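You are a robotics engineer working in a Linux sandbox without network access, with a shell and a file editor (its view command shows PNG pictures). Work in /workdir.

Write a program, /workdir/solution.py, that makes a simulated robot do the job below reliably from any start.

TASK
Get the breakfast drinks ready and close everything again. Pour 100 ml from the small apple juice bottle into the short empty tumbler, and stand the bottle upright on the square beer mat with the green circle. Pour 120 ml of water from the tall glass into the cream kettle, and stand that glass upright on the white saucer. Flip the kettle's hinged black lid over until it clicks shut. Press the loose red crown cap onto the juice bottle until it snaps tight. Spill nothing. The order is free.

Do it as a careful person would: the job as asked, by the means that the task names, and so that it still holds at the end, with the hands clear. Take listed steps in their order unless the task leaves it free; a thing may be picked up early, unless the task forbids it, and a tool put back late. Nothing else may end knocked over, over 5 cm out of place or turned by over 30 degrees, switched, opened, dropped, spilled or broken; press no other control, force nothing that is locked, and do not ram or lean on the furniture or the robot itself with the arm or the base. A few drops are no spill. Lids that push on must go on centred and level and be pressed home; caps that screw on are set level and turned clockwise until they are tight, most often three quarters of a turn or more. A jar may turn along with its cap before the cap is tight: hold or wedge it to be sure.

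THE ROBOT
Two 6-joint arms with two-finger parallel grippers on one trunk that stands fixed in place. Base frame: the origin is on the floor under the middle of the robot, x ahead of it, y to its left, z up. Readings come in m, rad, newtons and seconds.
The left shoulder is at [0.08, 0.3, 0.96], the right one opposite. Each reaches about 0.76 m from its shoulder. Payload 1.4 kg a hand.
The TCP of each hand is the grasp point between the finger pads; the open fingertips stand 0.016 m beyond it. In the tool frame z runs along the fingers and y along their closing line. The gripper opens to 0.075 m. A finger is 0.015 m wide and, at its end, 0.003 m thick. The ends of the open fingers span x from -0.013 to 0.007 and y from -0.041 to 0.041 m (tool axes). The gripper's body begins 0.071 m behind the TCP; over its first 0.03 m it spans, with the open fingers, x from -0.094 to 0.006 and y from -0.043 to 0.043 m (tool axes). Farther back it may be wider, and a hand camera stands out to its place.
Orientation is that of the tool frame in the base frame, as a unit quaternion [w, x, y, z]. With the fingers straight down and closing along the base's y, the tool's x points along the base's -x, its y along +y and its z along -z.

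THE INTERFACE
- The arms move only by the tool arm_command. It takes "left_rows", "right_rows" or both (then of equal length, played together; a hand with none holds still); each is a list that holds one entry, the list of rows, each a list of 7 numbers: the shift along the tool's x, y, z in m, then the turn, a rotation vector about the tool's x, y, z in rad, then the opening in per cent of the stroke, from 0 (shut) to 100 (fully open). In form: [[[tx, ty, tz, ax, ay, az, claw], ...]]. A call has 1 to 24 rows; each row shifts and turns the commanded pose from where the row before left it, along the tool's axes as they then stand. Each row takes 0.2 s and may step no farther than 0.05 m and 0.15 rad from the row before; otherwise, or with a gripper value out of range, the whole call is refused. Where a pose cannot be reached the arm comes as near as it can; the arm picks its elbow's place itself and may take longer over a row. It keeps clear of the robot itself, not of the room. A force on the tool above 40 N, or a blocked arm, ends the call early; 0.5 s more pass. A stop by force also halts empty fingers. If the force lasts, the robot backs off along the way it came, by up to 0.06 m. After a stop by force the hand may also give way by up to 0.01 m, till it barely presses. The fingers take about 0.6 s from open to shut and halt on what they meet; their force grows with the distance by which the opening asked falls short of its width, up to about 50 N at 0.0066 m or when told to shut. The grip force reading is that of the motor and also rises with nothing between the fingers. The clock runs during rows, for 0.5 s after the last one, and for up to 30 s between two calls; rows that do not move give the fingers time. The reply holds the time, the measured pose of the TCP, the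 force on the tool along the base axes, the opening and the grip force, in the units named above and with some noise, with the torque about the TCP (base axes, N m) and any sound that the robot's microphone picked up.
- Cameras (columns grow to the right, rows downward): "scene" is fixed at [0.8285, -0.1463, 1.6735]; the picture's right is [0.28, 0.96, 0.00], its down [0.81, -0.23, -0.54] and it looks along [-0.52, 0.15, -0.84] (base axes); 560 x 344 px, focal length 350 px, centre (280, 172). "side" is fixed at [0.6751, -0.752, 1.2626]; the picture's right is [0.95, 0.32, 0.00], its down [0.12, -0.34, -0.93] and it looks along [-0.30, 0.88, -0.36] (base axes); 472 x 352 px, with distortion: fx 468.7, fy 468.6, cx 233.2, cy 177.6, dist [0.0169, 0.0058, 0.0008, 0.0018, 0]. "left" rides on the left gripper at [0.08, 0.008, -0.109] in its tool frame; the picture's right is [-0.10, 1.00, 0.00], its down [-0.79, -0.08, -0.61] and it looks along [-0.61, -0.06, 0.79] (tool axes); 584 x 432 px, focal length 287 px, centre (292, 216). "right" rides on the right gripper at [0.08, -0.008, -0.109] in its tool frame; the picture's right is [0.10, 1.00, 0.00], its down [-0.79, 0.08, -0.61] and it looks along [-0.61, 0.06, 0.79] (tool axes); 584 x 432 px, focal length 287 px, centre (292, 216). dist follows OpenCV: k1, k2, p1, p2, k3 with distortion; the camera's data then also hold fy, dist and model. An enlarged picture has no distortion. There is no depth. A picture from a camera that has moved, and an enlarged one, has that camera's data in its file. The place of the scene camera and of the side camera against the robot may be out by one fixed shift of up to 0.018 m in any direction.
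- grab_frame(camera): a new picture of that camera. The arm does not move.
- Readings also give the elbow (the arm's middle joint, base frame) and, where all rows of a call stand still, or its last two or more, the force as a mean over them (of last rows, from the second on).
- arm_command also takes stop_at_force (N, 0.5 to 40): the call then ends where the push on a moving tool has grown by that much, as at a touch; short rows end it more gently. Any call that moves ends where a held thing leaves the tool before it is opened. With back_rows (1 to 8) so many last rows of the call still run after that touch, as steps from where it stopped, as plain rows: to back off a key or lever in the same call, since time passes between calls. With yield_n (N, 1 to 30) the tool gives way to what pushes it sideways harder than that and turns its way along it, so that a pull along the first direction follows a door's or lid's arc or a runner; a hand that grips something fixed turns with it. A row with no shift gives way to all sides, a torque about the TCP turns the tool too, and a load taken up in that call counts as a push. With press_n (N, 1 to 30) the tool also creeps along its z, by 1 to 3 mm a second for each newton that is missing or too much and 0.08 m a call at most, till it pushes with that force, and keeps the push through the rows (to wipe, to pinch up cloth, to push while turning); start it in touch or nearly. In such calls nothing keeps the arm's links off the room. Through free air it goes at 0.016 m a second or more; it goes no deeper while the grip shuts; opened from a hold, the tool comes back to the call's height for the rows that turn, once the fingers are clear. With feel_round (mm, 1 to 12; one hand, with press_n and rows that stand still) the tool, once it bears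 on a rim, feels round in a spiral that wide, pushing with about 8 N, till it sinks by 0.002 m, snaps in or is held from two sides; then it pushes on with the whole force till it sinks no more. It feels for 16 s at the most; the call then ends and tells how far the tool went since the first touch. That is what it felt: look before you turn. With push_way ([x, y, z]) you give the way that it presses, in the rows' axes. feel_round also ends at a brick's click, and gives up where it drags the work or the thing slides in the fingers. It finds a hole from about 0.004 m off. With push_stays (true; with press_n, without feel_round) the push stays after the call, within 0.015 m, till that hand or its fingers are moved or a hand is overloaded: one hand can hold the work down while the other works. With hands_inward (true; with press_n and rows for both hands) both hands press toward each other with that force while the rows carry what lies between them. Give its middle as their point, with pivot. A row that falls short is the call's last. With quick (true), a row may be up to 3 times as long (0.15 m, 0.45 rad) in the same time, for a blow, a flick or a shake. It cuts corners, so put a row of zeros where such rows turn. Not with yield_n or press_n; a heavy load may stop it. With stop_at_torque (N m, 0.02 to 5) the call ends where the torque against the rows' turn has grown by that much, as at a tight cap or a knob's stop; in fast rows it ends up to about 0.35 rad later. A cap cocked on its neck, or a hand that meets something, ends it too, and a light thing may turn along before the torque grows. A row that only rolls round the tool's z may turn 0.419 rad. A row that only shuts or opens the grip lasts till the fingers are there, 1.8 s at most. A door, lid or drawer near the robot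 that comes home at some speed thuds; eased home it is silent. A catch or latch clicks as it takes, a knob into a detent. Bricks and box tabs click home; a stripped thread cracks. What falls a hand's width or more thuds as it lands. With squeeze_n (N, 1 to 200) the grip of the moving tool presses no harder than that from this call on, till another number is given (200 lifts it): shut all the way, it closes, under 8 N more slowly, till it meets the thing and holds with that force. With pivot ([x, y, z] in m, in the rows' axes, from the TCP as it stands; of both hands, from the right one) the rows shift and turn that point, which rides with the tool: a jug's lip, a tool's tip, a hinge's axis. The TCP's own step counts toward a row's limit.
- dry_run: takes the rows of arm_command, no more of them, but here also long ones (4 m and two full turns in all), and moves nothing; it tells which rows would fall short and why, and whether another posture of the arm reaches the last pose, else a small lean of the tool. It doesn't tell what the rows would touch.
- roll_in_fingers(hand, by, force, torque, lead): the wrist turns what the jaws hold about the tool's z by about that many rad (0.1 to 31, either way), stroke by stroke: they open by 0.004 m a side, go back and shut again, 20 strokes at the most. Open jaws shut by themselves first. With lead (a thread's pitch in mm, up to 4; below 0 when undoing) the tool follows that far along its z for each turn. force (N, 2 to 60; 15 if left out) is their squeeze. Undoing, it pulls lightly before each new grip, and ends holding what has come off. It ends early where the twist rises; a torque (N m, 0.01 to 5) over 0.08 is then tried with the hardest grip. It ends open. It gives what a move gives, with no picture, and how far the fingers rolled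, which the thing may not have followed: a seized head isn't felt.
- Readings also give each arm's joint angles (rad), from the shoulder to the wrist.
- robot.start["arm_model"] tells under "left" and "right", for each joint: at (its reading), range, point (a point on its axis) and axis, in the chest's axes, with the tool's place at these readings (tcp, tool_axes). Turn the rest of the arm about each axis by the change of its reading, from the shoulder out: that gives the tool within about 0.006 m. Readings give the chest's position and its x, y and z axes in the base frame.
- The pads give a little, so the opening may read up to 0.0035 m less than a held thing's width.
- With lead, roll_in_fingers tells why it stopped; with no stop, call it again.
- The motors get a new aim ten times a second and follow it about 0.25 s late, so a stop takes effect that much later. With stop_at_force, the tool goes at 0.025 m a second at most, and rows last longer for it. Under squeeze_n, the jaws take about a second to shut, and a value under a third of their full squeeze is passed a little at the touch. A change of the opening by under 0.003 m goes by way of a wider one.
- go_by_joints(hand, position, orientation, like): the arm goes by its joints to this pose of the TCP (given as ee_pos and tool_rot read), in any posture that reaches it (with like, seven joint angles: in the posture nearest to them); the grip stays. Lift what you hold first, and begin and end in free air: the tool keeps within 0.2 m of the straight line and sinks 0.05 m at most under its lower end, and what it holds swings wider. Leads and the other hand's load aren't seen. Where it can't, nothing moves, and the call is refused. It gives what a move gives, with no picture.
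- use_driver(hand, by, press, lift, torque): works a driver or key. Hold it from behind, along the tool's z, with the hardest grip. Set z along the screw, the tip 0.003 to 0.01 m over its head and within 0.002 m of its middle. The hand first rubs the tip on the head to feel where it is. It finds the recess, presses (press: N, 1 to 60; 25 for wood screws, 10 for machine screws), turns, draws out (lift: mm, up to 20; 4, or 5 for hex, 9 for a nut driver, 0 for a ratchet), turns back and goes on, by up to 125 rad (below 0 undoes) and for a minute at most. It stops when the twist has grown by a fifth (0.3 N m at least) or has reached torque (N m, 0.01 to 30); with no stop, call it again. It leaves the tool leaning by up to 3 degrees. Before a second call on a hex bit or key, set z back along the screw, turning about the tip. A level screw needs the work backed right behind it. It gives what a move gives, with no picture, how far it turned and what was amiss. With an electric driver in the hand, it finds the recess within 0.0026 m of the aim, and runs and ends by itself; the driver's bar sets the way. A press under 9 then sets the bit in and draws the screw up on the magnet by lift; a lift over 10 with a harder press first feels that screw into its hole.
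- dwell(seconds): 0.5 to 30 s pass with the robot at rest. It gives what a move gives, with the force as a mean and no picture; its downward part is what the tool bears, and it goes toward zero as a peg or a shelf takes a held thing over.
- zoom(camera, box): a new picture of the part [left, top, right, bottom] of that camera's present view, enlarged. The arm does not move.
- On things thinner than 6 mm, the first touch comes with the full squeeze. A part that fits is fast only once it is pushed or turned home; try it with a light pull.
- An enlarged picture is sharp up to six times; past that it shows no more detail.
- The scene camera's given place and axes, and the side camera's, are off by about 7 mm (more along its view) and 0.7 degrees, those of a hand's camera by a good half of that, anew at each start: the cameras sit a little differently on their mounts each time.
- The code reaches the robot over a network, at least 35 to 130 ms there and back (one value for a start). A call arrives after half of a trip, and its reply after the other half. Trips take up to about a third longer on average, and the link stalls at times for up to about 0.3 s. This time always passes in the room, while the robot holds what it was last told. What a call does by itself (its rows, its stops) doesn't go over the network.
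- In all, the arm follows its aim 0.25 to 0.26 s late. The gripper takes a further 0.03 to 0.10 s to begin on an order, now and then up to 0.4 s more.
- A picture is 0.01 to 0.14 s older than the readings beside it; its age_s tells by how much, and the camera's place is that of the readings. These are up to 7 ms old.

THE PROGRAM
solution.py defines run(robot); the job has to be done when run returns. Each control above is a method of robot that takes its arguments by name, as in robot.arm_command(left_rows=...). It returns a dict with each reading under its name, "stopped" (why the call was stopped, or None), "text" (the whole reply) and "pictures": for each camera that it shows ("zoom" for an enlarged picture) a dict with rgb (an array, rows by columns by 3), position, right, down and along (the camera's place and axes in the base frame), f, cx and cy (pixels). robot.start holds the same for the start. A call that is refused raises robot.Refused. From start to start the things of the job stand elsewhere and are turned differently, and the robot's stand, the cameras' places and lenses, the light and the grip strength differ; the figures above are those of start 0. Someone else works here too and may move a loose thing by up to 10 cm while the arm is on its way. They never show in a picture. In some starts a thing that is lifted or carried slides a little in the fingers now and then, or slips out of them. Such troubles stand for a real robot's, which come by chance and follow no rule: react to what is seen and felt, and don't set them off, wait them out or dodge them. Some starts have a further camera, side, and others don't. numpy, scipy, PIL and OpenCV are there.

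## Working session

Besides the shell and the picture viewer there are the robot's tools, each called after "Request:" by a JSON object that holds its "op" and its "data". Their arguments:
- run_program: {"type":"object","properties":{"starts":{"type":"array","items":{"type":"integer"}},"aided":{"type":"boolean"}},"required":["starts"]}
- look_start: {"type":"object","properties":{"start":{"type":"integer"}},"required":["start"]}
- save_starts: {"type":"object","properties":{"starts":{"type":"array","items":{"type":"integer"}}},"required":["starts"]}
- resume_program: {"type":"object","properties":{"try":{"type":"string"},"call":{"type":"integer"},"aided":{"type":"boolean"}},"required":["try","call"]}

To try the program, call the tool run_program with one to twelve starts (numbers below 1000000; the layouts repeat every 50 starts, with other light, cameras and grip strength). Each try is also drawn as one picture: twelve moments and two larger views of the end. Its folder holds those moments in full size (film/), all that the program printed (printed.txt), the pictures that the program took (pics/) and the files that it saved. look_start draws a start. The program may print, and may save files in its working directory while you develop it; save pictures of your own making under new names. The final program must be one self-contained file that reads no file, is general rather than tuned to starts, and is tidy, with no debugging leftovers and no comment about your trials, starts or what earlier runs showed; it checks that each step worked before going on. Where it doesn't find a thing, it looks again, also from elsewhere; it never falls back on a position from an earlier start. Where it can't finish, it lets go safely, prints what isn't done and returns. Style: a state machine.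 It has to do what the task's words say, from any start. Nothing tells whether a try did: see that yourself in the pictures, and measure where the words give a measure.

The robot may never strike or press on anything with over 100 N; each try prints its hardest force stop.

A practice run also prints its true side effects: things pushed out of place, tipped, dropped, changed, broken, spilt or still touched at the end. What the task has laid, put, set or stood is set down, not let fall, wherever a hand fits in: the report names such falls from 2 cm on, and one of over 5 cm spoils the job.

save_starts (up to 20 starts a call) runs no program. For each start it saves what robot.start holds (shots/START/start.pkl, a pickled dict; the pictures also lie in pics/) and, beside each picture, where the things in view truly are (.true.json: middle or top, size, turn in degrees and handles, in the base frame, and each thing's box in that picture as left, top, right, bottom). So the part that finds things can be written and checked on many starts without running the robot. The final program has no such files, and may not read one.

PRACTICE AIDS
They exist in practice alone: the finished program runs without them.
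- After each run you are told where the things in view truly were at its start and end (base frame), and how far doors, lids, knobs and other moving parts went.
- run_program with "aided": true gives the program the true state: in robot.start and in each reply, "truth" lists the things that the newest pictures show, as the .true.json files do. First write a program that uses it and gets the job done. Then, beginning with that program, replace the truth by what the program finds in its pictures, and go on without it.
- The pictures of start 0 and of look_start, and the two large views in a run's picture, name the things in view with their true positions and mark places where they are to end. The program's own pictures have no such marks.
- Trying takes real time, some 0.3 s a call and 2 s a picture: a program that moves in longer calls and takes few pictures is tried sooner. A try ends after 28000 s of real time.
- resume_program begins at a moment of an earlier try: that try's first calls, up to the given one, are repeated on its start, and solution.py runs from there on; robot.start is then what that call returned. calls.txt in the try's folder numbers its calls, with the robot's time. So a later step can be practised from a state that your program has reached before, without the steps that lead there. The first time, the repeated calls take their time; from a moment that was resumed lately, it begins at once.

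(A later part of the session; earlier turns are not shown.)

```bash
cd /workdir && cat src/a_geometry.py src/b_things.py
```

```text
import re
from collections import Counter
from dataclasses import dataclass
from functools import partial

import cv2
import numpy as np
from scipy.spatial.transform import Rotation

# ---------------------------------------------------------------------------------------------------------------
# Poses are 4 x 4 matrices in the base frame; most helpers also take stacks of them.
# ---------------------------------------------------------------------------------------------------------------

UP = np.array([0.0, 0.0, 1.0])
TABLE_Z = 0.746
rad = np.radians


def unit(v):
    v = np.asarray(v, float)
    return v / np.maximum(np.linalg.norm(v, axis=-1, keepdims=True), 1e-12)


def heading(angle):
    angle = np.asarray(angle, float)
    return np.stack([np.cos(angle), np.sin(angle), np.zeros_like(angle)], -1)


def bearing(v):
    return np.arctan2(v[..., 1], v[..., 0])


def wrap(angle):
    return (angle + np.pi) % (2 * np.pi) - np.pi


def rot(vector):
    vector = np.asarray(vector, float)
    return Rotation.from_rotvec(vector.reshape(-1, 3)).as_matrix().reshape(vector.shape + (3,))


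def rotvec(matrix):
    return Rotation.from_matrix(matrix.reshape(-1, 3, 3)).as_rotvec().reshape(matrix.shape[:-1])


def rot_about(axis, angle):
    """Rotation about the coordinate axis 0, 1 or 2."""
    angle = np.asarray(angle, float)
    out = np.zeros(angle.shape + (3, 3))
    i, j = (axis + 1) % 3, (axis + 2) % 3
    out[..., axis, axis] = 1
    out[..., i, i] = out[..., j, j] = np.cos(angle)
    out[..., j, i] = np.sin(angle)
    out[..., i, j] = -np.sin(angle)
    return out


def pose(place=(0, 0, 0), axes=np.eye(3)):
    place = np.asarray(place, float)
    out = np.zeros(np.broadcast_shapes(place.shape[:-1], axes.shape[:-2]) + (4, 4))
    out[..., :3, :3], out[..., :3, 3], out[..., 3, 3] = axes, place, 1
    return out


def shifted(frame, by):
    return pose(frame[..., :3, 3] + by, frame[..., :3, :3])


def apply(frame, points):
    """Points (n, 3) given in a frame, or in each of a stack of frames, in the parent's axes."""
    return np.asarray(points, float) @ np.swapaxes(frame[..., :3, :3], -1, -2) + frame[..., None, :3, 3]


def tool_axes(yaw, pitch, roll=0.0):
    """Tool axes with the fingers pointing along yaw and by pitch below the horizon."""
    return rot_about(2, yaw) @ rot_about(1, np.asarray(pitch) + np.pi / 2) @ rot_about(2, roll)


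def gap_between(a, b):
    """Distance and angle between poses."""
    cosine = ((a[..., :3, :3] * b[..., :3, :3]).sum((-1, -2)) - 1) / 2
    return np.linalg.norm(a[..., :3, 3] - b[..., :3, 3], axis=-1), np.arccos(np.clip(cosine, -1, 1))


def blend(a, b, share):
    share = np.asarray(share, float)[..., None]
    turn = rotvec(np.swapaxes(a[..., :3, :3], -1, -2) @ b[..., :3, :3])
    return pose(a[..., :3, 3] + share * (b[..., :3, 3] - a[..., :3, 3]), a[..., :3, :3] @ rot(share * turn))


def densify(path, step=0.02, turn=0.12):
    out = [np.asarray(path[:1])]
    for a, b in zip(path[:-1], path[1:]):
        distance, angle = gap_between(a, b)
        count = max(1, int(np.ceil(max(distance / step, angle / turn))))
        out.append(blend(a, b, np.arange(1, count + 1) / count))
    return np.concatenate(out)


# ---------------------------------------------------------------------------------------------------------------
# The arms. Angles: base yaw, shoulder, elbow, wrist pitch, wrist yaw, roll, with the same signs for both arms.
# ---------------------------------------------------------------------------------------------------------------

SIDE = {"left": 1.0, "right": -1.0}
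UPPER_ARM, FOREARM, FOREARM_BEND, WRIST_LINK = 0.264, 0.2522, 0.2402, 0.074
WRIST_TO_TCP = np.array([0.044, 0.0, 0.1663])
JOINT_LOW = np.array([-1.9, -1.536, 0.035, -1.536, -1.536, -2.06])
JOINT_HIGH = np.array([1.9, 2.06, 3.05, 1.536, 1.536, 2.06])
STROKE = 0.075
NO_BALLS = np.zeros((0, 4))
FINGER_END = 0.016
FINGER_BALLS = np.array([[-0.002, 0.001, 0.008, 0.009], [-0.006, 0.003, -0.008, 0.012], [-0.010, 0.006, -0.028, 0.017],
                         [-0.010, 0.011, -0.055, 0.019], [-0.040, 0.010, -0.056, 0.018], [-0.076, 0.009, -0.069, 0.019]])
BODY_BALLS = np.array([[x, y, -0.085, 0.018] for x in (-0.011, -0.044, -0.077) for y in (-0.028, 0.0, 0.028)]
                      + [[-0.044, 0, z, 0.033] for z in (-0.115, -0.145, -0.175)]
                      + [[x, 0, -0.123, 0.011] for x in (0.0, 0.02, 0.04, 0.06)] + [[0.083, 0, -0.121, 0.022]])
ROUGH_HAND = np.array([[0, 0, -0.03, 0.06], [-0.04, 0, -0.1, 0.07], [0.07, 0, -0.12, 0.04]])
WRIST_BALLS = np.array([[-0.066, 0, 0.07, 0.046], [-0.03, 0, 0.03, 0.036], [0, 0, 0, 0.046]])


class Chain:
    """The links of one arm. offsets: by how much each joint truly stands beyond its motor's angle."""

    def __init__(self, hand, offsets=np.zeros(6), shift=np.zeros(3)):
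        self.base, self.offsets = np.array([0.06, 0.3 * SIDE[hand], 0.96]) + shift, offsets

    def solve(self, tool):
        """Motor angles for tool poses, and the slack (rad) to the nearest limit, below zero where out of reach."""
        axes = tool[..., :3, :3]
        wrist = tool[..., :3, 3] - axes @ WRIST_TO_TCP - self.base
        yaw, radius = bearing(wrist), np.hypot(wrist[..., 0], wrist[..., 1])
        local = rot_about(2, -yaw) @ axes
        sideways = np.arcsin(np.clip(local[..., 1, 2], -1, 1))
        pitch = np.pi / 2 + np.arctan2(-local[..., 2, 2], local[..., 0, 2])
        pitch = np.where(pitch < -0.5, pitch + 2 * np.pi, pitch)
        out, up = radius - 0.02 - WRIST_LINK * np.sin(pitch), wrist[..., 2] - WRIST_LINK * np.cos(pitch)
        cosine = (out ** 2 + up ** 2 - UPPER_ARM ** 2 - FOREARM ** 2) / (2 * UPPER_ARM * FOREARM)
        bend = np.arccos(np.clip(cosine, -1, 1))
        shoulder = np.arctan2(out, up) - np.arctan2(FOREARM * np.sin(bend), UPPER_ARM + FOREARM * np.cos(bend))
        elbow = bend + FOREARM_BEND
        roll = bearing((rot_about(0, sideways) @ rot_about(1, -pitch) @ local)[..., :, 0])
        joints = np.stack([yaw, shoulder, elbow, pitch - shoulder - elbow, sideways, roll], -1) - self.offsets
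        slack = np.minimum(joints - JOINT_LOW, JOINT_HIGH - joints).min(-1)
        return joints, np.minimum.reduce([slack, (0.97 - cosine) * 2, (radius - 0.07) * 5, 1.4 - np.abs(sideways)])

    def joints(self, tool):
        return self.solve(tool)[0]

    def links(self, joints):
        """Shoulder and elbow places, the frame of the wrist link, and the tool pose."""
        joints = joints + self.offsets
        plane = rot_about(2, joints[..., 0])
        upper, fore, pitch = np.moveaxis(np.cumsum(joints[..., 1:4], -1), -1, 0)
        shoulder = self.base + 0.02 * plane[..., 0]
        elbow = shoulder + UPPER_ARM * (plane @ rot_about(1, upper))[..., 2]
        wrist = pose(elbow + FOREARM * (plane @ rot_about(1, fore - FOREARM_BEND))[..., 2], plane @ rot_about(1, pitch))
        axes = wrist[..., :3, :3] @ rot_about(0, -joints[..., 4]) @ rot_about(2, joints[..., 5])
        tcp = wrist[..., :3, 3] + WRIST_LINK * wrist[..., :3, 2] + axes @ WRIST_TO_TCP
        return shoulder, elbow, wrist, pose(tcp, axes)

    def tool(self, joints):
        return self.links(joints)[3]

    def lever_arms(self, joints, point):
        """How fast a point on the tool rises with each joint."""
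        nudged = joints[..., None, :] + 1e-4 * np.vstack([np.zeros(6), np.eye(6)])
        heights = apply(self.tool(nudged), [point])[..., 0, 2]
        return (heights[..., 1:] - heights[..., :1]) / 1e-4

    def balls(self, joints, on_tool):
        """Centres and radii of the balls that cover what rides on the tool, the wrist, the forearm and the elbow."""
        _, elbow, wrist, tool = self.links(joints)
        shares = np.linspace(0, 0.8, 5)[:, None]
        forearm = elbow[..., None, :] * (1 - shares) + wrist[..., None, :3, 3] * shares
        centres = np.concatenate([apply(tool, on_tool[:, :3]), apply(wrist, WRIST_BALLS[:, :3]), forearm], -2)
        return centres, np.concatenate([on_tool[:, 3], WRIST_BALLS[:, 3], np.full(len(shares), 0.052)])


def hand_balls(width=STROKE):
    """Balls (x, y, z, radius) in the tool frame that cover the hand; the fingers come first, from their tips on."""
    finger = FINGER_BALLS + [0, width / 2, 0, 0]
    return np.vstack([np.stack([finger, finger * [1, -1, 1, 1]], 1).reshape(-1, 4), BODY_BALLS])


# ---------------------------------------------------------------------------------------------------------------
# The things on the table. Profiles are rows of (height, radius); a thing's place is the middle of its foot.
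# ---------------------------------------------------------------------------------------------------------------

WEIR = 0.59


def segment(radius, cut):
    """The area of a circle beyond a line at this distance from its middle."""
    cut = np.clip(cut / radius, -1, 1)
    return radius ** 2 * (np.arccos(cut) - cut * np.sqrt(1 - cut ** 2))


class Vessel:
    """A body of revolution that holds liquid."""

    def __init__(self, outer, inner):
        self.outer, self.inner = np.array(outer), np.array(inner)
        self.height, self.mouth = self.outer[-1]
        self.radius = self.outer[:, 1].max()
        self.levels = np.linspace(self.inner[0, 0], self.height, 150)
        self.bores = np.interp(self.levels, *self.inner.T)
        self.slice_ml = 1e6 * (self.levels[1] - self.levels[0])

    def outer_radius(self, height):
        return np.interp(height, *self.outer.T)

    def bore(self, height):
        return np.interp(height, *self.inner.T)

    def volume(self, level):
        """Millilitres in the upright vessel when filled to this height above its foot."""
        areas = np.pi * self.bores ** 2
        return np.interp(level, self.levels, (np.cumsum(areas) - areas / 2 - areas[0] / 2) * self.slice_ml)

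    def poured(self, volume, tilts, seconds):
        """The millilitres that have run over the lip, as over a weir, after each of these tilts has lasted so long."""
        heads, mouth, out = np.linspace(0, 0.05, 26), self.bores[-1], [0.0]
        flows = 1e6 * WEIR * segment(mouth, mouth - heads) * np.sqrt(9.81 * heads)
        for tilt in tilts:
            cuts = mouth - (self.height - self.levels) / np.tan(tilt) - heads[:, None] / np.sin(tilt)
            head = np.interp(volume - out[-1], segment(self.bores, cuts).sum(1) * self.slice_ml, heads)
            out.append(out[-1] + seconds * np.interp(np.sqrt(head), np.sqrt(heads), flows ** 0.25) ** 4)
        return np.array(out[1:])

    def balls(self):
        """Balls (x, y, z, radius) that cover the vessel: along its axis and round its foot and mouth."""
        heights = np.linspace(0.028, self.height - self.mouth, 6)
        core = np.column_stack([0 * heights, 0 * heights, heights, self.outer_radius(heights)])
        ring = heading(np.arange(8) * np.pi / 4)
        edges = [np.column_stack([ring * (r - 0.006) + UP * h, np.full(8, 0.007)])
                 for h, r in ((0.006, self.outer[1, 1]), (self.height - 0.006, self.mouth))]
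        return np.vstack([core] + edges)


VESSELS = {
    "bottle": Vessel([(0, 0.025), (0.004, 0.0278), (0.097, 0.0278), (0.12, 0.0235), (0.14, 0.0178), (0.158, 0.013),
                      (0.19, 0.0125)],
                     [(0.006, 0.0252), (0.097, 0.0252), (0.12, 0.021), (0.14, 0.0152), (0.158, 0.0104), (0.19, 0.0098)]),
    "glass": Vessel([(0, 0.0275), (0.002, 0.0286), (0.15, 0.0304)], [(0.0135, 0.0265), (0.15, 0.0282)]),
    "tumbler": Vessel([(0, 0.0337), (0.002, 0.0349), (0.088, 0.0392)], [(0.015, 0.033), (0.088, 0.0367)]),
    "kettle": Vessel([(0, 0.076), (0.016, 0.078), (0.196, 0.06)], [(0.02, 0.075), (0.196, 0.057)]),
}
GRIP_WIDTHS = {"bottle": 0.0554, "glass": 0.059, "cap": 0.0285}
EMPTY_WEIGHTS = {"bottle": 2.35, "glass": 2.8}
SEAT_HEIGHTS = {"mat": 0.002, "saucer": 0.006}
MAT_HEIGHT, MAT_CIRCLE = 0.003, 0.036
SAUCER_RADIUS, SAUCER_HEIGHT = 0.06, 0.014
CAP_RADIUS, CAP_HEIGHT = 0.0148, 0.008
LID_OPEN, LID_RADIUS, LID_MIDDLE, LID_TOP, LID_THICKNESS = rad(82), 0.056, 0.0575, 0.006, 0.012
LID_BEHIND = rad(112)
LID_HINGE = np.array([0.0615, 0.0, 0.199])
LID_KNOB = np.array([-0.0745, 0.0, 0.02])
HANDLE, HANDLE_RADIUS = np.array([[0.075, 0, 0.18], [0.12, 0, 0.174], [0.126, 0, 0.058], [0.085, 0, 0.046]]), 0.0105
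SWITCH = 0.111 * heading(rad(-60)) + 0.022 * UP


def lid_frame(kettle, angle):
    """Frame at the hinge, z out of the lid's top, the lid along -x. The kettle's own x points to its handle."""
    return kettle @ pose(LID_HINGE, rot_about(1, angle))


def posts_of(name, frame, lid_angle):
    """Upright rounded cylinders (x, y, radius, bottom, top, padding) that cover a thing."""
    x, y, z = frame[:3, 3]
    if name == "bottle":
        steps = [(0.028, 0.11), (0.025, 0.128), (0.021, 0.145), (0.016, 0.194)]
    elif name == "kettle":
        steps = [(0.078, 0.06), (0.073, 0.12), (0.067, 0.16), (0.063, 0.196)]
    elif name in VESSELS:
        steps = [(VESSELS[name].radius, VESSELS[name].height)]
    else:
        steps = {"saucer": [(SAUCER_RADIUS, SAUCER_HEIGHT)], "cap": [(CAP_RADIUS, CAP_HEIGHT)], "mat": []}[name]
    posts = [[x, y, radius, z, z + top, 0] for radius, top in steps]
    if name == "kettle":
        parts = apply(frame, [[0.125, 0, 0], [0.1, 0, 0], [0.078, 0, 0], [-0.06, 0, 0], SWITCH])
        spans = [(0.014, 0.04, 0.19), (0.014, 0.03, 0.197), (0.014, 0.03, 0.197), (0.019, 0.16, 0.196), (0.022, 0, 0.035)]
        posts += [[p[0], p[1], radius, z + low, z + top, 0] for p, (radius, low, top) in zip(parts, spans)]
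        if lid_angle is not None:
            posts += lid_posts(frame, lid_angle)
    return posts


def lid_posts(kettle, angle):
    ring = np.vstack([0.046 * heading(np.arange(14) * np.pi / 7), 0.022 * heading(np.arange(6) * np.pi / 3)])
    points = apply(lid_frame(kettle, angle), np.vstack([ring - [LID_MIDDLE, 0, 0], LID_KNOB]))
    return [[x, y, 0, z, z, 0.011] for x, y, z in points]
```

```bash
cd /workdir && cat src/c_planning.py
```

```text
# ---------------------------------------------------------------------------------------------------------------
# Planning: every choice of a pose or a path is the one with the most room to things, robot and joint limits.
# ---------------------------------------------------------------------------------------------------------------

AMPLE, TIGHT, LEAST_MERIT = 0.035, 0.006, -0.02
GRIP_DEPTH = 0.005
APPROACH = 0.085
HOVER = 0.06
DROOP = 0.045
THROW = 0.18
CLUTTER_HEIGHT = 0.15
ROBOT_POSTS = [[-0.05, 0, 0.035, 0, 2, 0], [0.06, 0.3, 0.05, 0, 0.99, 0], [0.06, -0.3, 0.05, 0, 0.99, 0]]
GRIPS = {"bottle": [(15, 0.084), (21, 0.082), (27, 0.084), (32, 0.088)],
         "glass": [(20, 0.08), (27, 0.08), (10, 0.11), (15, 0.095), (25, 0.095), (35, 0.1), (45, 0.11)]}
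CAP_PITCHES = rad([0, 12, 20])
CAP_OPENING = 0.05


def balls_in_hand(name, grip):
    """The balls of a vessel in the tool frame; grip is the vessel's pose in that frame."""
    balls = VESSELS[name].balls()
    return np.column_stack([apply(grip, balls[:, :3]), balls[:, 3]])


def post_distance(centres, radii, posts):
    posts = np.asarray(posts, np.float32)
    centres = centres.astype(np.float32)[..., None, :]
    out = np.hypot(centres[..., 0] - posts[:, 0], centres[..., 1] - posts[:, 1]) - posts[:, 2]
    over = np.maximum(posts[:, 3] - centres[..., 2], centres[..., 2] - posts[:, 4])
    distance = np.hypot(np.maximum(out, 0), np.maximum(over, 0)) + np.minimum(np.maximum(out, over), 0) - posts[:, 5]
    return (distance.min(-1) - radii).min(-1)


class Space:
    """What one arm has to keep clear of. The table beyond x = far counts as cluttered."""

    def __init__(self, chain, posts, far):
        self.chain, self.posts, self.far = chain, ROBOT_POSTS + posts, far

    def room(self, tools, balls, load=NO_BALLS, resting=False, reaching_down=0):
        """Least distance for each tool pose. A resting load and the first few balls may touch the table."""
        joints, slack = self.chain.solve(tools.reshape(-1, 4, 4))
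        room = np.minimum(slack * 0.2, 0.1)
        on_tool = np.vstack([balls, load])
        reachable = np.flatnonzero(slack > 0)
        for part in np.array_split(reachable, len(reachable) // 300 + 1):
            centres, radii = self.chain.balls(joints[part], on_tool)
            x, y, z = np.moveaxis(centres, -1, 0)
            floor = z - TABLE_Z
            floor[:, :reaching_down] = 1
            if resting:
                floor[:, len(balls):len(on_tool)] = 1
            crossbar = np.hypot(np.maximum(x - 0.15, 0), np.maximum(z - 0.865, 0))
            clutter = np.maximum(np.minimum(self.far - x, 0.65 - np.abs(y)), z - TABLE_Z - CLUTTER_HEIGHT)
            fixed = (np.minimum.reduce([floor + 0.008, crossbar, clutter + 0.01]) - radii).min(-1)
            shoulder, elbow, _, _ = self.chain.links(joints[part])
            along = unit(elbow - shoulder)[:, None]
            offset = centres[:, :len(on_tool)] - shoulder[:, None]
            offset -= along * np.clip((offset * along).sum(-1, keepdims=True), 0, UPPER_ARM)
            own = (np.linalg.norm(offset, axis=-1) - on_tool[:, 3]).min(-1) - 0.045
            room[part] = np.minimum.reduce([room[part], fixed, own, post_distance(centres, radii, self.posts)])
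        return room.reshape(tools.shape[:-2])

    def route(self, start, goal, balls, load=NO_BALLS):
        """The poses of a short, free path, or None. With a load the tool goes straight and turns about the vertical."""
        rng, level = np.random.default_rng(0), len(load) > 0
        ends = self.room(np.array([start, goal]), balls, load)

        def poses_of(corners):
            if level:
                return densify(corners, 0.015, 0.1)
            joints = self.chain.joints(np.array(corners))
            counts = (np.abs(np.diff(joints, axis=0)) @ [30, 30, 25, 15, 12, 8]).astype(int) + 2
            return self.chain.tool(np.vstack([np.linspace(a, b, n) for a, b, n in zip(joints, joints[1:], counts)]))

        def shortfall(poses):
            wanted = np.full(len(poses), 0.03)
            for end, room in zip((start, goal), ends):
                distance, angle = gap_between(poses, end)
                wanted = np.minimum(wanted, room - 0.003 + 0.15 * (distance + 0.1 * angle))
            if np.abs(np.diff(self.chain.joints(poses), axis=0)).max(initial=0) > 0.6:
                return 1.0
            return (wanted - self.room(poses, balls, load)).max()

        def raised(frame, height):
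            return shifted(frame, UP * max(0, height - frame[2, 3]))

        heights = max(start[2, 3], goal[2, 3]) + np.array([0, 0.04, 0.08, 0.13, 0.19])
        paths = [[start, goal]] + [[start, raised(start, h), raised(goal, h), goal] for h in heights]
        middles = blend(start, goal, rng.uniform(0.1, 0.9, 800))
        turns = rng.normal(0, 0.45, (800, 3)) * (UP if level else 1)
        middles = pose(middles[:, :3, 3] + rng.normal([-0.03, 0, 0.06], [0.1, 0.1, 0.07], (800, 3)),
                       rot(turns) @ middles[:, :3, :3])
        for middle in middles[self.room(middles, balls, load) > 0.03][:90]:
            first, last = (raised(end, min(middle[2, 3], end[2, 3] + rng.uniform(-0.1, 0.25))) for end in (start, goal))
            paths.append([start, first, middle, last, goal])
        paths.sort(key=lambda path: np.dot([1, 0.1], np.sum(gap_between(np.array(path[:-1]), np.array(path[1:])), 1)))
        best, least = None, 0.018
        for poses in (poses_of(path) for path in paths if self.chain.solve(np.array(path[1:-1] or [goal]))[1].min() > 0):
            lack = shortfall(poses)
            if lack <= 0:
                return poses
            if lack < least:
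                best, least = poses, lack
        return best


def worth(room):
    """What a clearance is worth: no more once it is ample, and much less once it is tight."""
    return np.minimum(room, AMPLE) + 3 * np.minimum(room - TIGHT, 0)


def search(merit_of, low, high, count):
    """The best parameters between two bounds, by sampling and narrowing in; also their merit."""
    rng = np.random.default_rng(0)
    low, high = np.array(low, float), np.array(high, float)
    samples = rng.uniform(low, high, (count, len(low)))
    for spread in (0.08, 0.04, 0.02):
        best = samples[np.argsort(-merit_of(samples))[:12]]
        samples = np.vstack([best, np.repeat(best, 20, 0) + rng.normal(0, spread, (240, len(low))) * (high - low)])
        samples = np.clip(samples, low, high)
    merits = merit_of(samples)
    return samples[merits.argmax()], merits.max()


def side_grip(pitch, height):
    """A vessel's pose in the tool frame when it is gripped from the side at this height."""
    axes = tool_axes(0, pitch)
    return np.linalg.inv(pose(UP * height + GRIP_DEPTH * axes[:, 2], axes))


def top_grip(pitch):
    """The cap's pose in the tool frame when it is gripped from above, with the fingertips on the table."""
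    return pose([-0.003, 0, FINGER_END - 0.0015], rot_about(1, np.pi + pitch))


def standing_tools(place, grip, yaws):
    """Tool poses that hold a thing upright at a place."""
    return pose(place, rot_about(2, yaws)) @ np.linalg.inv(grip)


def plan_stand(space, name, place, grip):
    """The best tool pose at a standing vessel, the shift to where the open hand is clear of it, and the merit."""
    vessel = VESSELS[name]
    yaws, slopes = (grid.ravel() for grid in np.meshgrid(rad(np.arange(-130, 131, 5.0)), [0.3, 0.8, 1.6, 4.0]))
    tools = standing_tools(place, grip, yaws)
    over_top = place[2] + vessel.height + 0.045 - tools[:, 2, 3]
    aways = (UP * slopes[:, None] - heading(yaws)) * np.minimum(APPROACH, over_top / slopes)[:, None]
    outward = shifted(tools[:, None], np.linspace(0, 1, 5)[:, None] * aways[:, None])
    upward = shifted(tools[:, None], np.array([0, HOVER / 2, HOVER])[:, None] * UP)
    room = np.minimum.reduce([
        space.room(outward, hand_balls()).min(1),
        space.room(upward, hand_balls(2 * vessel.radius), balls_in_hand(name, grip), resting=True).min(1),
        post_distance(apply(outward, BODY_BALLS[:, :3]), BODY_BALLS[:, 3], posts_of(name, pose(place), None)).min(1) + 0.012])
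    merit = worth(room) - 0.003 * np.abs(space.chain.joints(tools)[:, 4]) - 0.001 * np.abs(slopes - 0.8)
    best = merit.argmax()
    return tools[best], aways[best], merit[best]


def plan_cap(space, place, grip):
    """The best tool pose that holds the cap level at a place; also its merit."""
    tools = standing_tools(place, grip, rad(np.arange(-180, 180, 5.0)))
    room = space.room(shifted(tools[:, None], np.array([0, 0.025, 0.05])[:, None] * UP), hand_balls(CAP_OPENING), reaching_down=6)
    merit = np.minimum(room.min(1), AMPLE) - 0.003 * np.abs(space.chain.joints(tools)[:, 5])
    return tools[merit.argmax()], merit.max()


def plan_capping(table):
    """The merit, the hand and the grip that serve best to take the cap and set it on; upright fingers are preferred."""
    mouth, options = table.place("bottle") + VESSELS["bottle"].height * UP, []
    for hand in SIDE:
        for pitch in CAP_PITCHES:
            grip = top_grip(pitch)
            merit = min(plan_cap(table.space(hand, ["cap"]), table.place("cap"), grip)[1],
                        plan_cap(table.space(hand, ["cap", "bottle"]), mouth, grip)[1])
            options.append((merit - 0.05 * pitch, (merit, hand, grip)))
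    return max(options, key=lambda option: option[0])[1]


class Pour:
    """Poses of a vessel that tilts toward a receiver, with its lip over the receiver once it is ready to flow.

    way: the direction of the tilt; turn: the hand's yaw from it; gap: the lip's height over the rim; short, aside:
    its place from where the stream would hit the middle; unwind: how far the hand yaws back as the vessel comes upright.
    """

    LOWERING = rad(12)

    def __init__(self, drink, place, choice, merit=None):
        self.drink, self.place, self.choice, self.merit = drink, place, choice, merit
        self.vessel, self.receiver = VESSELS[drink.vessel], VESSELS[drink.receiver]
        self.way, self.turn, self.gap, self.short, self.aside, self.unwind = np.moveaxis(choice, -1, 0)

    def vessel_pose(self, tilt):
        toward, across, ready = heading(self.way), heading(self.way + np.pi / 2), self.drink.ready_tilt

        def axes_at(angle, spin):
            return rot(across * np.asarray(angle)[..., None]) @ rot_about(2, self.way + self.turn + spin)

        flowing = np.maximum(tilt, ready)
        lip = self.vessel.mouth * heading(-self.turn) + self.vessel.height * UP
        over = self.receiver.height + self.gap + 0.03 * np.maximum(1 / np.tan(flowing), 0)
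        short = self.short + THROW * np.sqrt(2 * self.gap / 9.81)
        aim = self.place - short[..., None] * toward + self.aside[..., None] * across + over[..., None] * UP
        foot = aim - (axes_at(flowing, 0) @ lip[..., None])[..., 0]
        lift = np.asarray(np.interp(tilt, [0, ready - self.LOWERING, ready], [0.05, 0.025, 0]))
        return pose(foot + lift[..., None] * UP, axes_at(tilt, self.unwind * np.clip(1 - tilt / ready, 0, 1)))


def plan_pour(space, drink, place, grip, former=None):
    """The best way to pour from a held vessel into the receiver at a place, or the former way while that is as good."""
    ready, most = drink.ready_tilt, drink.most_tilt
    tilts = np.array([0, ready - Pour.LOWERING, 0, ready / 3, 2 * ready / 3, ready, (ready + most) / 2, most])
    drooping = np.arange(len(tilts)) < 2
    balls, load = hand_balls(2 * VESSELS[drink.vessel].radius), balls_in_hand(drink.vessel, grip)
    leeway = VESSELS[drink.receiver].bores[-1] / 5

    def merit_of(choices):
        tools = Pour(drink, place, choices[:, None]).vessel_pose(tilts) @ np.linalg.inv(grip)
        joints, slack = space.chain.solve(tools[:, 2:])
        good = (slack.min(1) > 0) & (np.abs(np.diff(joints, axis=1)).max((1, 2)) < 1.2)
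        room = np.full(len(choices), -0.2)
        room[good] = (space.room(shifted(tools[good], -DROOP * drooping[:, None] * UP), balls, load) + 0.02 * drooping).min(1)
        _, turn, gap, short, aside, unwind = choices.T
        return (worth(np.minimum(room, 0.024)) + 0.015 - 0.12 * (gap - 0.02) - 0.15 * np.hypot(short, aside)
                - 0.025 * np.abs(np.cos(turn)) - 0.003 * np.abs(joints[:, -1, 4]) - 0.003 * np.abs(unwind))

    if former and merit_of(former.choice[None])[0] > min(former.merit - 0.002, 0.015):
        return Pour(drink, place, former.choice, former.merit)
    return Pour(drink, place, *search(merit_of, [-np.pi, rad(-130), 0.015, -leeway / 2, -leeway, -0.8],
                                      [np.pi, rad(130), 0.18, leeway / 2, leeway, 0.8], 4000))


def plan_transfer(table, drink):
    """The merit, the hand and the side grip that serve best to take, pour and set down a vessel."""
    name, options = drink.vessel, []
    for hand in SIDE:
        free, at_stand = table.space(hand, [name]), table.space(hand, [name, drink.stand])
        for pitch, height in GRIPS[name]:
            grip = side_grip(rad(pitch), height)
            ends = [plan_stand(free, name, table.place(name), grip)[2], plan_stand(at_stand, name, table.seat(drink.stand), grip)[2]]
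            options.append((ends, hand, grip, free))
    best = (-np.inf, None, None)
    for ends, hand, grip, free in sorted(options, key=lambda option: -min(option[0])):
        if 0.8 * min(ends) + 0.2 * AMPLE > best[0] + 0.002:
            merits = ends + [plan_pour(free, drink, table.place(drink.receiver), grip).merit]
            best = max(best, (0.8 * min(merits) + 0.2 * np.mean(merits), hand, grip), key=lambda option: option[0])
    return best


def lid_stroke(kettle, choice, angles):
    """Tool poses whose shut fingertips lie on the lid's top at these angles.

    choice: the touched spot (from the hinge, to the side), the tool's yaw and pitch at first and at last, its roll.
    """
    reach, aside, yaw, pitch, last_yaw, last_pitch, roll = np.moveaxis(choice, -1, 0)
    done = np.clip(1 - angles / LID_OPEN, 0, 1)
    axes = tool_axes(yaw + done * (last_yaw - yaw), pitch + done * (last_pitch - pitch), roll)
    lid, spot = lid_frame(kettle, angles), np.stack([-reach, aside, 0 * reach + LID_TOP + 0.004], -1)
    return lid @ pose(spot, np.swapaxes(lid[..., :3, :3], -1, -2) @ axes) @ pose([0.003, 0, 0.004 - FINGER_END])


def plan_lid(space, kettle):
    """The best stroke that folds the lid shut, in a space without the lid; also its merit."""
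    angles = np.r_[LID_BEHIND, np.linspace(LID_OPEN, 0, 5)]
    to_lid = np.linalg.inv(lid_frame(kettle, np.minimum(angles, LID_OPEN)))
    balls = hand_balls(0)[4:]
    lid = [[-LID_MIDDLE, 0, LID_RADIUS, LID_TOP - LID_THICKNESS, LID_TOP, 0], [*LID_KNOB[:2], 0.013, 0, 0.028, 0]]

    def merit_of(choices):
        tools = lid_stroke(kettle, choices[:, None], angles)
        joints, slack = space.chain.solve(tools)
        good = (slack.min(1) > 0) & (np.abs(np.diff(joints, axis=1)).max((1, 2)) < 0.7)
        room = np.full(len(choices), -0.2)
        from_lid = post_distance(apply(to_lid @ tools[good], balls[:, :3]), balls[:, 3], lid)
        room[good] = np.minimum(space.room(tools[good], balls) + 0.01, from_lid + 0.012).min(1)
        reach, aside, yaw, pitch, last_yaw, last_pitch, roll = choices.T
        on_lid = np.minimum(LID_RADIUS - np.hypot(reach - LID_MIDDLE, aside), np.hypot(reach + LID_KNOB[0], aside) - 0.008)
        return (np.minimum(room, AMPLE) + 2 * np.minimum(on_lid - 0.018, 0) + 0.2 * reach + 0.006 * np.sin(last_pitch)
                - 0.004 * (np.abs(last_yaw - yaw) + np.abs(last_pitch - pitch)) - 0.001 * np.abs(roll))

    return search(merit_of, [0.055, -0.036, -1.9, -0.1, -1.9, 0.3, -1.9], [0.095, 0.036, 1.9, 1.5, 1.9, 1.5, 1.9], 5000)


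def plan_lookout(space, camera, balls, points, blockers, former):
    """A tool pose from which the hand's camera sees the points well and otherwise than from the former places."""
    middle = points.mean(0)

    def cameras_of(choices):
        way, rise, distance, roll = choices.T
        axes = tool_axes(way, rise, roll)
        return pose(middle - distance[:, None] * axes[..., 2], axes @ rot_about(0, -0.35))

    def merit_of(choices):
        cameras = cameras_of(choices)
        room = space.room(cameras @ np.linalg.inv(camera), balls)
        eyes = cameras[room > 0, :3, 3]
        rays, to_balls = points - eyes[:, None], blockers[:, :3] - eyes[:, None]
        ahead = unit(rays) @ np.swapaxes(to_balls, 1, 2)
        crossed = (to_balls ** 2).sum(-1)[:, None] - ahead ** 2 < blockers[:, 3] ** 2
        hidden = np.ones(len(choices))
        hidden[room > 0] = (crossed & (ahead > 0) & (ahead < np.linalg.norm(rays, axis=-1)[..., None])).any(-1).mean(-1)
        way, rise, distance, roll = choices.T
        glare = np.clip(np.cos(way) * np.cos(rise) - 0.35, 0, 1)
        repeated = sum(np.exp(-np.linalg.norm(cameras[:, :3, 3] - place, axis=-1) / 0.15) for place in former)
        return 60 * np.minimum(room - AMPLE, 0) - 2 * hidden - glare - repeated - 0.7 * np.abs(rise - 0.8) - 0.5 * distance

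    choice, merit = search(merit_of, [-np.pi, 0.45, 0.25, -np.pi], [np.pi, 1.35, 0.75, np.pi], 8000)
    return cameras_of(choice[None])[0] @ np.linalg.inv(camera), merit
```

```bash
cd /workdir && cat src/d_arm.py src/e_views.py
```

```text
# ---------------------------------------------------------------------------------------------------------------
# Driving an arm. Its joints are springs with friction, so each command leads the goal by the sag that the load will
# cause and by the drag of each joint that has to move.
# ---------------------------------------------------------------------------------------------------------------

SAG = 1 / np.array([80.0, 80.0, 80.0, 10.0, 10.0, 10.0])
FLEX = np.array([0.001, 0.001, 0.001, 0.006, 0.012, 0.012])
DRAG = rad([0.17, 0.5, 0.27, 0.2, 0.27, 0.24])
ROW_TIME, ROW_STEP, ROW_TURN, MOST_ROWS = 0.2, 0.048, 0.145, 24
NARROWING = 0.005
PARKED = {"left": rad([48, -27, 110, 70, -4, 7]), "right": rad([-48, -27, 110, 70, 4, -7])}


class Trouble(Exception):
    """A step cannot go on as planned."""


class Arm:
    """goal and tool: where the tool should be and where it truly is; aim and reading: the same as the robot has them."""

    def __init__(self, robot, hand):
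        self.robot, self.hand = robot, hand
        self.chain = self.nominal = Chain(hand)
        self.opening, self.trim, self.drag, self.sense = STROKE, np.zeros(6), DRAG, np.zeros(6)
        self.held = self.grip = self.first_grip = self.first_width = self.way_out = None
        self.weight, self.slipped, self.heard = 0.0, False, ""
        self.take(robot.start)
        self.goal = self.aim = self.reading

    def take(self, reply):
        w, x, y, z = reply[self.hand + "_tool_rot"]
        self.reading = pose(reply[self.hand + "_ee_pos"], Rotation.from_quat([x, y, z, w]).as_matrix())
        self.motors, self.width = self.nominal.joints(self.reading), reply[self.hand + "_width"]
        self.posture = list(reply[self.hand + "_joint angles"])
        self.heard += " ".join(line for line in reply["text"].splitlines() if "heard" in line)
        if self.held and self.width < self.first_width - NARROWING:
            self.report_slip()

    def hold(self, name, grip):
        self.held, self.grip, self.first_grip, self.first_width, self.slipped = name, grip, grip, self.width, False

    def report_slip(self):
        if not self.slipped:
            self.slipped = True
            raise Trouble(f"the {self.held} slipped in the fingers")

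    @property
    def load_point(self):
        return apply(self.grip, [0.065 * UP])[0] if self.held in VESSELS else np.array([0, 0, FINGER_END])

    @property
    def joints(self):
        return self.motors - self.weight * FLEX * self.chain.lever_arms(self.motors, self.load_point)

    @property
    def tool(self):
        return self.chain.tool(self.joints)

    @property
    def parked(self):
        return np.abs(self.chain.joints(self.goal) - PARKED[self.hand]).max() < 0.01

    @property
    def borne(self):
        """The weight that the hand truly bears, by how far the joints hang under their aim."""
        give = SAG * self.chain.lever_arms(self.joints, self.load_point)
        return (self.nominal.joints(self.aim) - self.drag * self.sense - self.motors) @ give / (give @ give)

    def use(self, chain):
        self.goal, self.chain = chain.tool(self.chain.joints(self.goal)), chain

    def balls(self):
        return hand_balls(max(self.width, self.opening))

    def load(self):
        return balls_in_hand(self.held, self.grip) if self.held in VESSELS else NO_BALLS

    def body(self, load):
        """Balls in the base frame that cover the arm as it stands."""
        return np.column_stack(self.chain.balls(self.joints, np.vstack([hand_balls(self.width), load])))

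    def aims_for(self, goals, weights):
        joints = self.chain.joints(goals)
        lead = self.trim + np.reshape(weights, (-1, 1)) * self.chain.lever_arms(joints, self.load_point) * (SAG + FLEX)
        for row, move in zip(lead, np.diff(joints, axis=0, prepend=self.chain.joints(self.goal)[None])):
            self.sense = np.clip(self.sense + move / 0.0005, -1, 1)
            row += self.drag * self.sense
        self.goal, self.weight = goals[-1], weights[-1]
        return self.nominal.tool(np.clip(joints + lead, JOINT_LOW, JOINT_HIGH))

    def send(self, aims):
        """Rows to these aims. The robot may take the sag under a load for a block; then it is given its aim again."""
        aims, at, blocks = densify(np.concatenate([[self.aim], aims]), ROW_STEP, ROW_TURN), 0, 0
        while at < len(aims) - 1:
            part = aims[at:at + MOST_ROWS + 1]
            steps = np.linalg.inv(part[:-1]) @ part[1:]
            claw = np.full(len(steps), 100 * self.opening / STROKE)
            rows = np.column_stack([steps[:, :3, 3], rotvec(steps[:, :3, :3]), claw])
            reply = self.robot.arm_command(**{self.hand + "_rows": [rows.tolist()]})
            blocked = re.search(r"row (\d+).*blocked", reply["stopped"] or "")
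            at += int(blocked[1]) if blocked else len(rows)
            self.aim = aims[at]
            self.take(reply)
            if blocked and self.weight > 0 and blocks < 2:
                blocks += 1
                self.go_to(self.aim)
            elif reply["stopped"]:
                self.goal, self.aim = self.tool, self.reading
                self.hop(self.goal)
                raise Trouble(reply["stopped"])

    def go_to(self, aim):
        x, y, z, w = Rotation.from_matrix(aim[:3, :3]).as_quat().tolist()
        reply = self.robot.go_by_joints(hand=self.hand, position=aim[:3, 3].tolist(), orientation=[w, x, y, z], like=self.posture)
        self.aim = aim
        self.take(reply)

    def hop(self, goal, weight=None):
        """A short move that gives the robot its aim outright, where rows only tell how the aim changes."""
        aims = self.aims_for(goal[None], [self.weight if weight is None else weight])
        try:
            self.go_to(aims[0])
        except self.robot.Refused:
            self.send(aims)

    def relax(self):
        """Stays where it is, with no load."""
        self.weight = 0.0
        self.reset_trim()
        self.hop(self.tool)

    def follow(self, path, speed=0.2, spin=0.6, weight=None):
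        """Goes smoothly from the present goal through the poses, while the load changes to the given weight."""
        path = np.concatenate([[self.goal], path])
        first, last = self.weight, self.weight if weight is None else weight
        distance, angle = gap_between(path[:-1], path[1:])
        marks = np.r_[0, np.cumsum(np.maximum(distance / speed, angle / spin) / ROW_TIME + 1e-6)]
        marks *= max(1, abs(last - first) / marks[-1])
        calls = int(np.ceil(marks[-1] / 21))
        length = marks[-1] / calls
        count = int(np.ceil(length)) + (2 if length > 1.5 else 0)
        ease = np.minimum(1, np.minimum(np.arange(1, count + 1), np.arange(count, 0, -1)) / 3)
        for call in range(calls):
            done = length * (call + np.cumsum(ease) / ease.sum())
            at = np.interp(done, marks, np.arange(len(path)))
            index = np.minimum(at.astype(int), len(path) - 2)
            self.send(self.aims_for(blend(path[index], path[index + 1], at - index), first + (last - first) * done / marks[-1]))

    def swing_to(self, joints):
        self.follow(self.chain.tool(np.linspace(self.chain.joints(self.goal), joints, 20)[1:]), spin=0.68)

    def rebase(self):
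        """Takes the present pose as the goal, and learns from the miss how far each joint has to be led."""
        miss = self.chain.joints(self.goal) - self.joints
        lead = self.trim + self.drag * self.sense + miss
        self.drag = np.clip(self.drag + miss * self.sense / 2, DRAG / 4, DRAG)
        self.trim, self.goal = lead - self.drag * self.sense, self.tool

    def reset_trim(self):
        self.trim, self.drag = np.zeros(6), DRAG

    def settle(self, within=0.002, tries=3):
        goal = self.goal
        for _ in range(tries):
            distance, angle = gap_between(goal, self.tool)
            if distance < within and angle < 0.01:
                break
            self.rebase()
            self.hop(goal)

    def rest(self, seconds=0.5):
        self.take(self.robot.dwell(seconds=seconds))

    def open_to(self, opening):
        self.opening = opening
        self.send([self.aim] * 4)


# ---------------------------------------------------------------------------------------------------------------
# Pictures. A thing is where the edges that it would show agree best with the edges in the pictures.
# ---------------------------------------------------------------------------------------------------------------

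class View:
    """A picture with its camera. Pixel coordinates count from the middle of the first pixel."""

    def __init__(self, name, picture):
        self.name, self.rgb = name, np.ascontiguousarray(picture["rgb"], np.uint8)
        left, _, right = np.linalg.svd(np.column_stack([picture["right"], picture["down"], picture["along"]]))
        self.given = self.camera = pose(picture["position"], left @ right)
        self.focal, self.centre = picture["f"], np.array([picture["cx"], picture["cy"]]) - 0.5
        self.size = np.array(self.rgb.shape[1::-1])
        self.joints, self.on_tool, self.robot_balls = None, None, NO_BALLS

    def local(self, points):
        return (points - self.camera[:3, 3]) @ self.camera[:3, :3]

    def project(self, points):
        local = self.local(points)
        return self.centre + self.focal * local[..., :2] / np.maximum(local[..., 2:], 1e-3)

    def scale(self, points):
        """Pixels to a metre at these points."""
        return self.focal / np.maximum(self.local(points)[..., 2], 0.05)

    def on_plane(self, pixels, height):
        rays = np.concatenate([(pixels - self.centre) / self.focal, np.ones_like(pixels[..., :1])], -1) @ self.camera[:3, :3].T
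        return self.camera[:3, 3] + rays * (height - self.camera[2, 3]) / np.minimum(rays[..., 2:], -1e-3)

    def inside(self, pixels, margin=2):
        return ((pixels >= margin) & (pixels <= self.size - 1 - margin)).all(-1)

    def depths(self, balls):
        """For each pixel, how far the camera sees before one of the balls gets in its way."""
        depths = np.full(self.rgb.shape[:2], 9, np.float32)
        centres = self.local(balls[:, :3])
        ring = heading(np.arange(16) * np.pi / 8)
        for centre, radius in sorted(zip(centres, balls[:, 3]), key=lambda ball: -ball[0][2]):
            if centre[2] > radius + 0.01:
                first = unit(np.cross(centre, [0.01, 1, 0]))
                edge = centre + radius * ring @ [first, np.cross(unit(centre), first), centre]
                pixels = self.centre + self.focal * edge[:, :2] / edge[:, 2:]
                cv2.fillConvexPoly(depths, np.clip(pixels, -9999, 9999).round().astype(np.int32), centre[2] - radius / 2)
        return depths

    def grain(self, blur):
        """The direction of the edge at each pixel as a vector of twice its angle, of length one for a plain edge."""
        image = cv2.GaussianBlur(self.rgb.astype(np.float32), (0, 0), float(np.clip(blur / 2, 0.6, 1.5)))
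        dx, dy = cv2.Scharr(image, -1, 1, 0, scale=1 / 32), cv2.Scharr(image, -1, 0, 1, scale=1 / 32)
        xx, yy, xy = (cv2.transform(product, np.ones((1, 3))) for product in (dx * dx, dy * dy, dx * dy))
        power = xx + yy
        power += 6 * np.percentile(power[::4, ::4], 40) + 1
        return cv2.GaussianBlur(np.dstack([(yy - xx) / power, -2 * xy / power]), (0, 0), max(0.5, blur))


def sample(image, pixels):
    flat = pixels.reshape(-1, 2).astype(np.float32)
    padded = np.resize(flat, (len(flat) // 4096 + 1, min(len(flat), 4096), 2))
    values = cv2.remap(image, padded, None, cv2.INTER_LINEAR, borderMode=cv2.BORDER_REPLICATE)
    return values.reshape((-1,) + image.shape[2:])[:len(flat)].reshape(pixels.shape[:-1] + image.shape[2:])


class EdgeMap:
    """The edges of a view, blurred over so many metres at a place, and what hides parts of that view."""

    def __init__(self, view, place, blur, blockers=NO_BALLS):
        self.view = view
        self.layers = np.dstack([view.grain(blur * view.scale(place)), view.depths(np.vstack([view.robot_balls, blockers]))])

    def agreement(self, points, tangents, weights, shift=0.0):
        """The summed agreement of edges with the picture, and the summed weight of those that are in sight."""
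        view = self.view
        local, along = view.local(points), tangents @ view.camera[:3, :3]
        depth = np.maximum(local[..., 2:], 1e-3)
        flat = local[..., :2] / depth
        pixels = view.centre + view.focal * flat + shift
        u, v = np.moveaxis(along[..., :2] - flat * along[..., 2:], -1, 0)
        cosine, sine, free = np.moveaxis(sample(self.layers, pixels), -1, 0)
        seen = weights * view.inside(pixels) * (local[..., 2] > 0.03) * (local[..., 2] < free)
        return (seen * (cosine * (u * u - v * v) + sine * 2 * u * v) / (u * u + v * v + 1e-9)).sum(-1), seen.sum(-1)


DISCS = {"cap": (CAP_RADIUS, CAP_HEIGHT / 2), "mat": (MAT_CIRCLE, MAT_HEIGHT), "saucer": (SAUCER_RADIUS, SAUCER_HEIGHT)}


def circle(radius, height, angles):
    """Points, tangents and weights of a circle about the z axis."""
    outward = heading(angles)
    return radius * outward + height * UP, np.cross(UP, outward), np.ones(np.shape(angles))


def joined(frames, parts):
    """Edges given in parts in a thing's own axes, as one set in the base frame."""
    points, tangents, weights = zip(*parts)
    return (apply(frames, np.concatenate(points, -2)), np.concatenate(tangents, -2) @ np.swapaxes(frames[..., :3, :3], -1, -2),
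            np.concatenate(weights, -1))


def seen_from(frames, eye):
    return (eye - frames[..., :3, 3])[..., None, :] @ frames[..., :3, :3]


def outline(name, frames, eye, count):
    """Points, tangents and weights of the edges that a thing shows to an eye, for each of its poses."""
    eye = seen_from(frames, eye)
    facing, away = bearing(eye), np.hypot(eye[..., 0], eye[..., 1])
    turns = facing + (np.arange(count) + 0.5) * 2 * np.pi / count
    if name == "cap":
        parts = [circle(CAP_RADIUS, (np.cos(turns - facing) < 0)[..., None] * (CAP_HEIGHT - 0.001), turns)]
    elif name in DISCS:
        parts = [circle(*DISCS[name], turns)]
    else:
        vessel = VESSELS[name]
        heights = (np.arange(count // 2) + 0.5) * vessel.height / (count // 2)
        radii = vessel.outer_radius(heights)
        slopes = (vessel.outer_radius(heights + 0.003) - vessel.outer_radius(heights - 0.003)) / 0.006
        cosine = (radii - slopes * (heights - eye[..., 2])) / away
        parts = []
        for side in (-1, 1):
            outward = heading(facing + side * np.arccos(np.clip(cosine, -1, 1)))
            parts.append((radii[:, None] * outward + heights[:, None] * UP, slopes[:, None] * outward + UP,
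                          (np.abs(cosine) < 1) * 1.0))
        foot = facing + np.linspace(-1.2, 1.2, count // 3)
        parts += [circle(vessel.mouth - 0.001, vessel.height, turns), circle(*vessel.outer[1, ::-1], foot)]
    return joined(frames, parts)


def fittings(lid_angle, frames, eye, count):
    """The edges of the kettle's handle and lid."""
    eye = seen_from(frames, eye)
    middles = np.concatenate([np.linspace(a, b, count // 8, endpoint=False) for a, b in zip(HANDLE[:-1], HANDLE[1:])])
    along = np.gradient(middles, axis=0) + 0 * eye
    across = HANDLE_RADIUS * unit(np.cross(along, eye - middles))
    points, tangents, weights = circle(LID_RADIUS, LID_TOP / 2, np.arange(count) * 2 * np.pi / count + 0 * eye[..., 0])
    lid = joined(lid_frame(np.eye(4), lid_angle), [(points - [LID_MIDDLE, 0, 0], tangents, weights)])
    return joined(frames, [(middles + side * across, along, np.ones(along.shape[:-1])) for side in (-1, 1)] + [lid])


def mouth_ring(frames, eye, count):
    bottle, turns = VESSELS["bottle"], np.arange(count) * 2 * np.pi / count + 0 * seen_from(frames, eye)[..., 0]
    return joined(frames, [circle(radius, 0, turns) for radius in (bottle.mouth, bottle.bores[-1])])


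def tint(name, rgb):
    """Above zero where a pixel has the colour of the cap, of the mat's circle or of the saucer."""
    red, green, blue = np.moveaxis(rgb.astype(np.float32), -1, 0)
    if name == "cap":
        return (red - 1.6 * green - np.abs(green - blue) * 1.5 - 12) / (red + 30)
    if name == "mat":
        return (green - np.maximum(red, blue)) / (green + 30) - 0.07
    return np.minimum(blue / (red + 1) - 0.82, (np.minimum(green, blue) - 150) / 200)


def spot_disc(view, name):
    """The place on the table of the roundest patch that has a disc's colour and size, or None."""
    radius, height = DISCS[name]
    mask = (tint(name, cv2.GaussianBlur(view.rgb, (0, 0), 0.8)) > 0).astype(np.uint8)
    best, best_share = None, 0.72
    for contour in cv2.findContours(mask, cv2.RETR_EXTERNAL, cv2.CHAIN_APPROX_NONE)[0]:
        if len(contour) >= 10 and view.inside(contour[:, 0], 1).all():
            points = view.on_plane(contour[:, 0], TABLE_Z + height)[:, :2].astype(np.float32)
            middle, extent = cv2.minEnclosingCircle(points)
            if 0.7 < extent / radius < 1.4 and 0.1 < middle[0] < 0.9 and abs(middle[1]) < 0.6:
                share = cv2.contourArea(points) / (np.pi * extent ** 2)
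                if share > best_share:
                    best, best_share = np.array([*middle, TABLE_Z]), share
    return best
```

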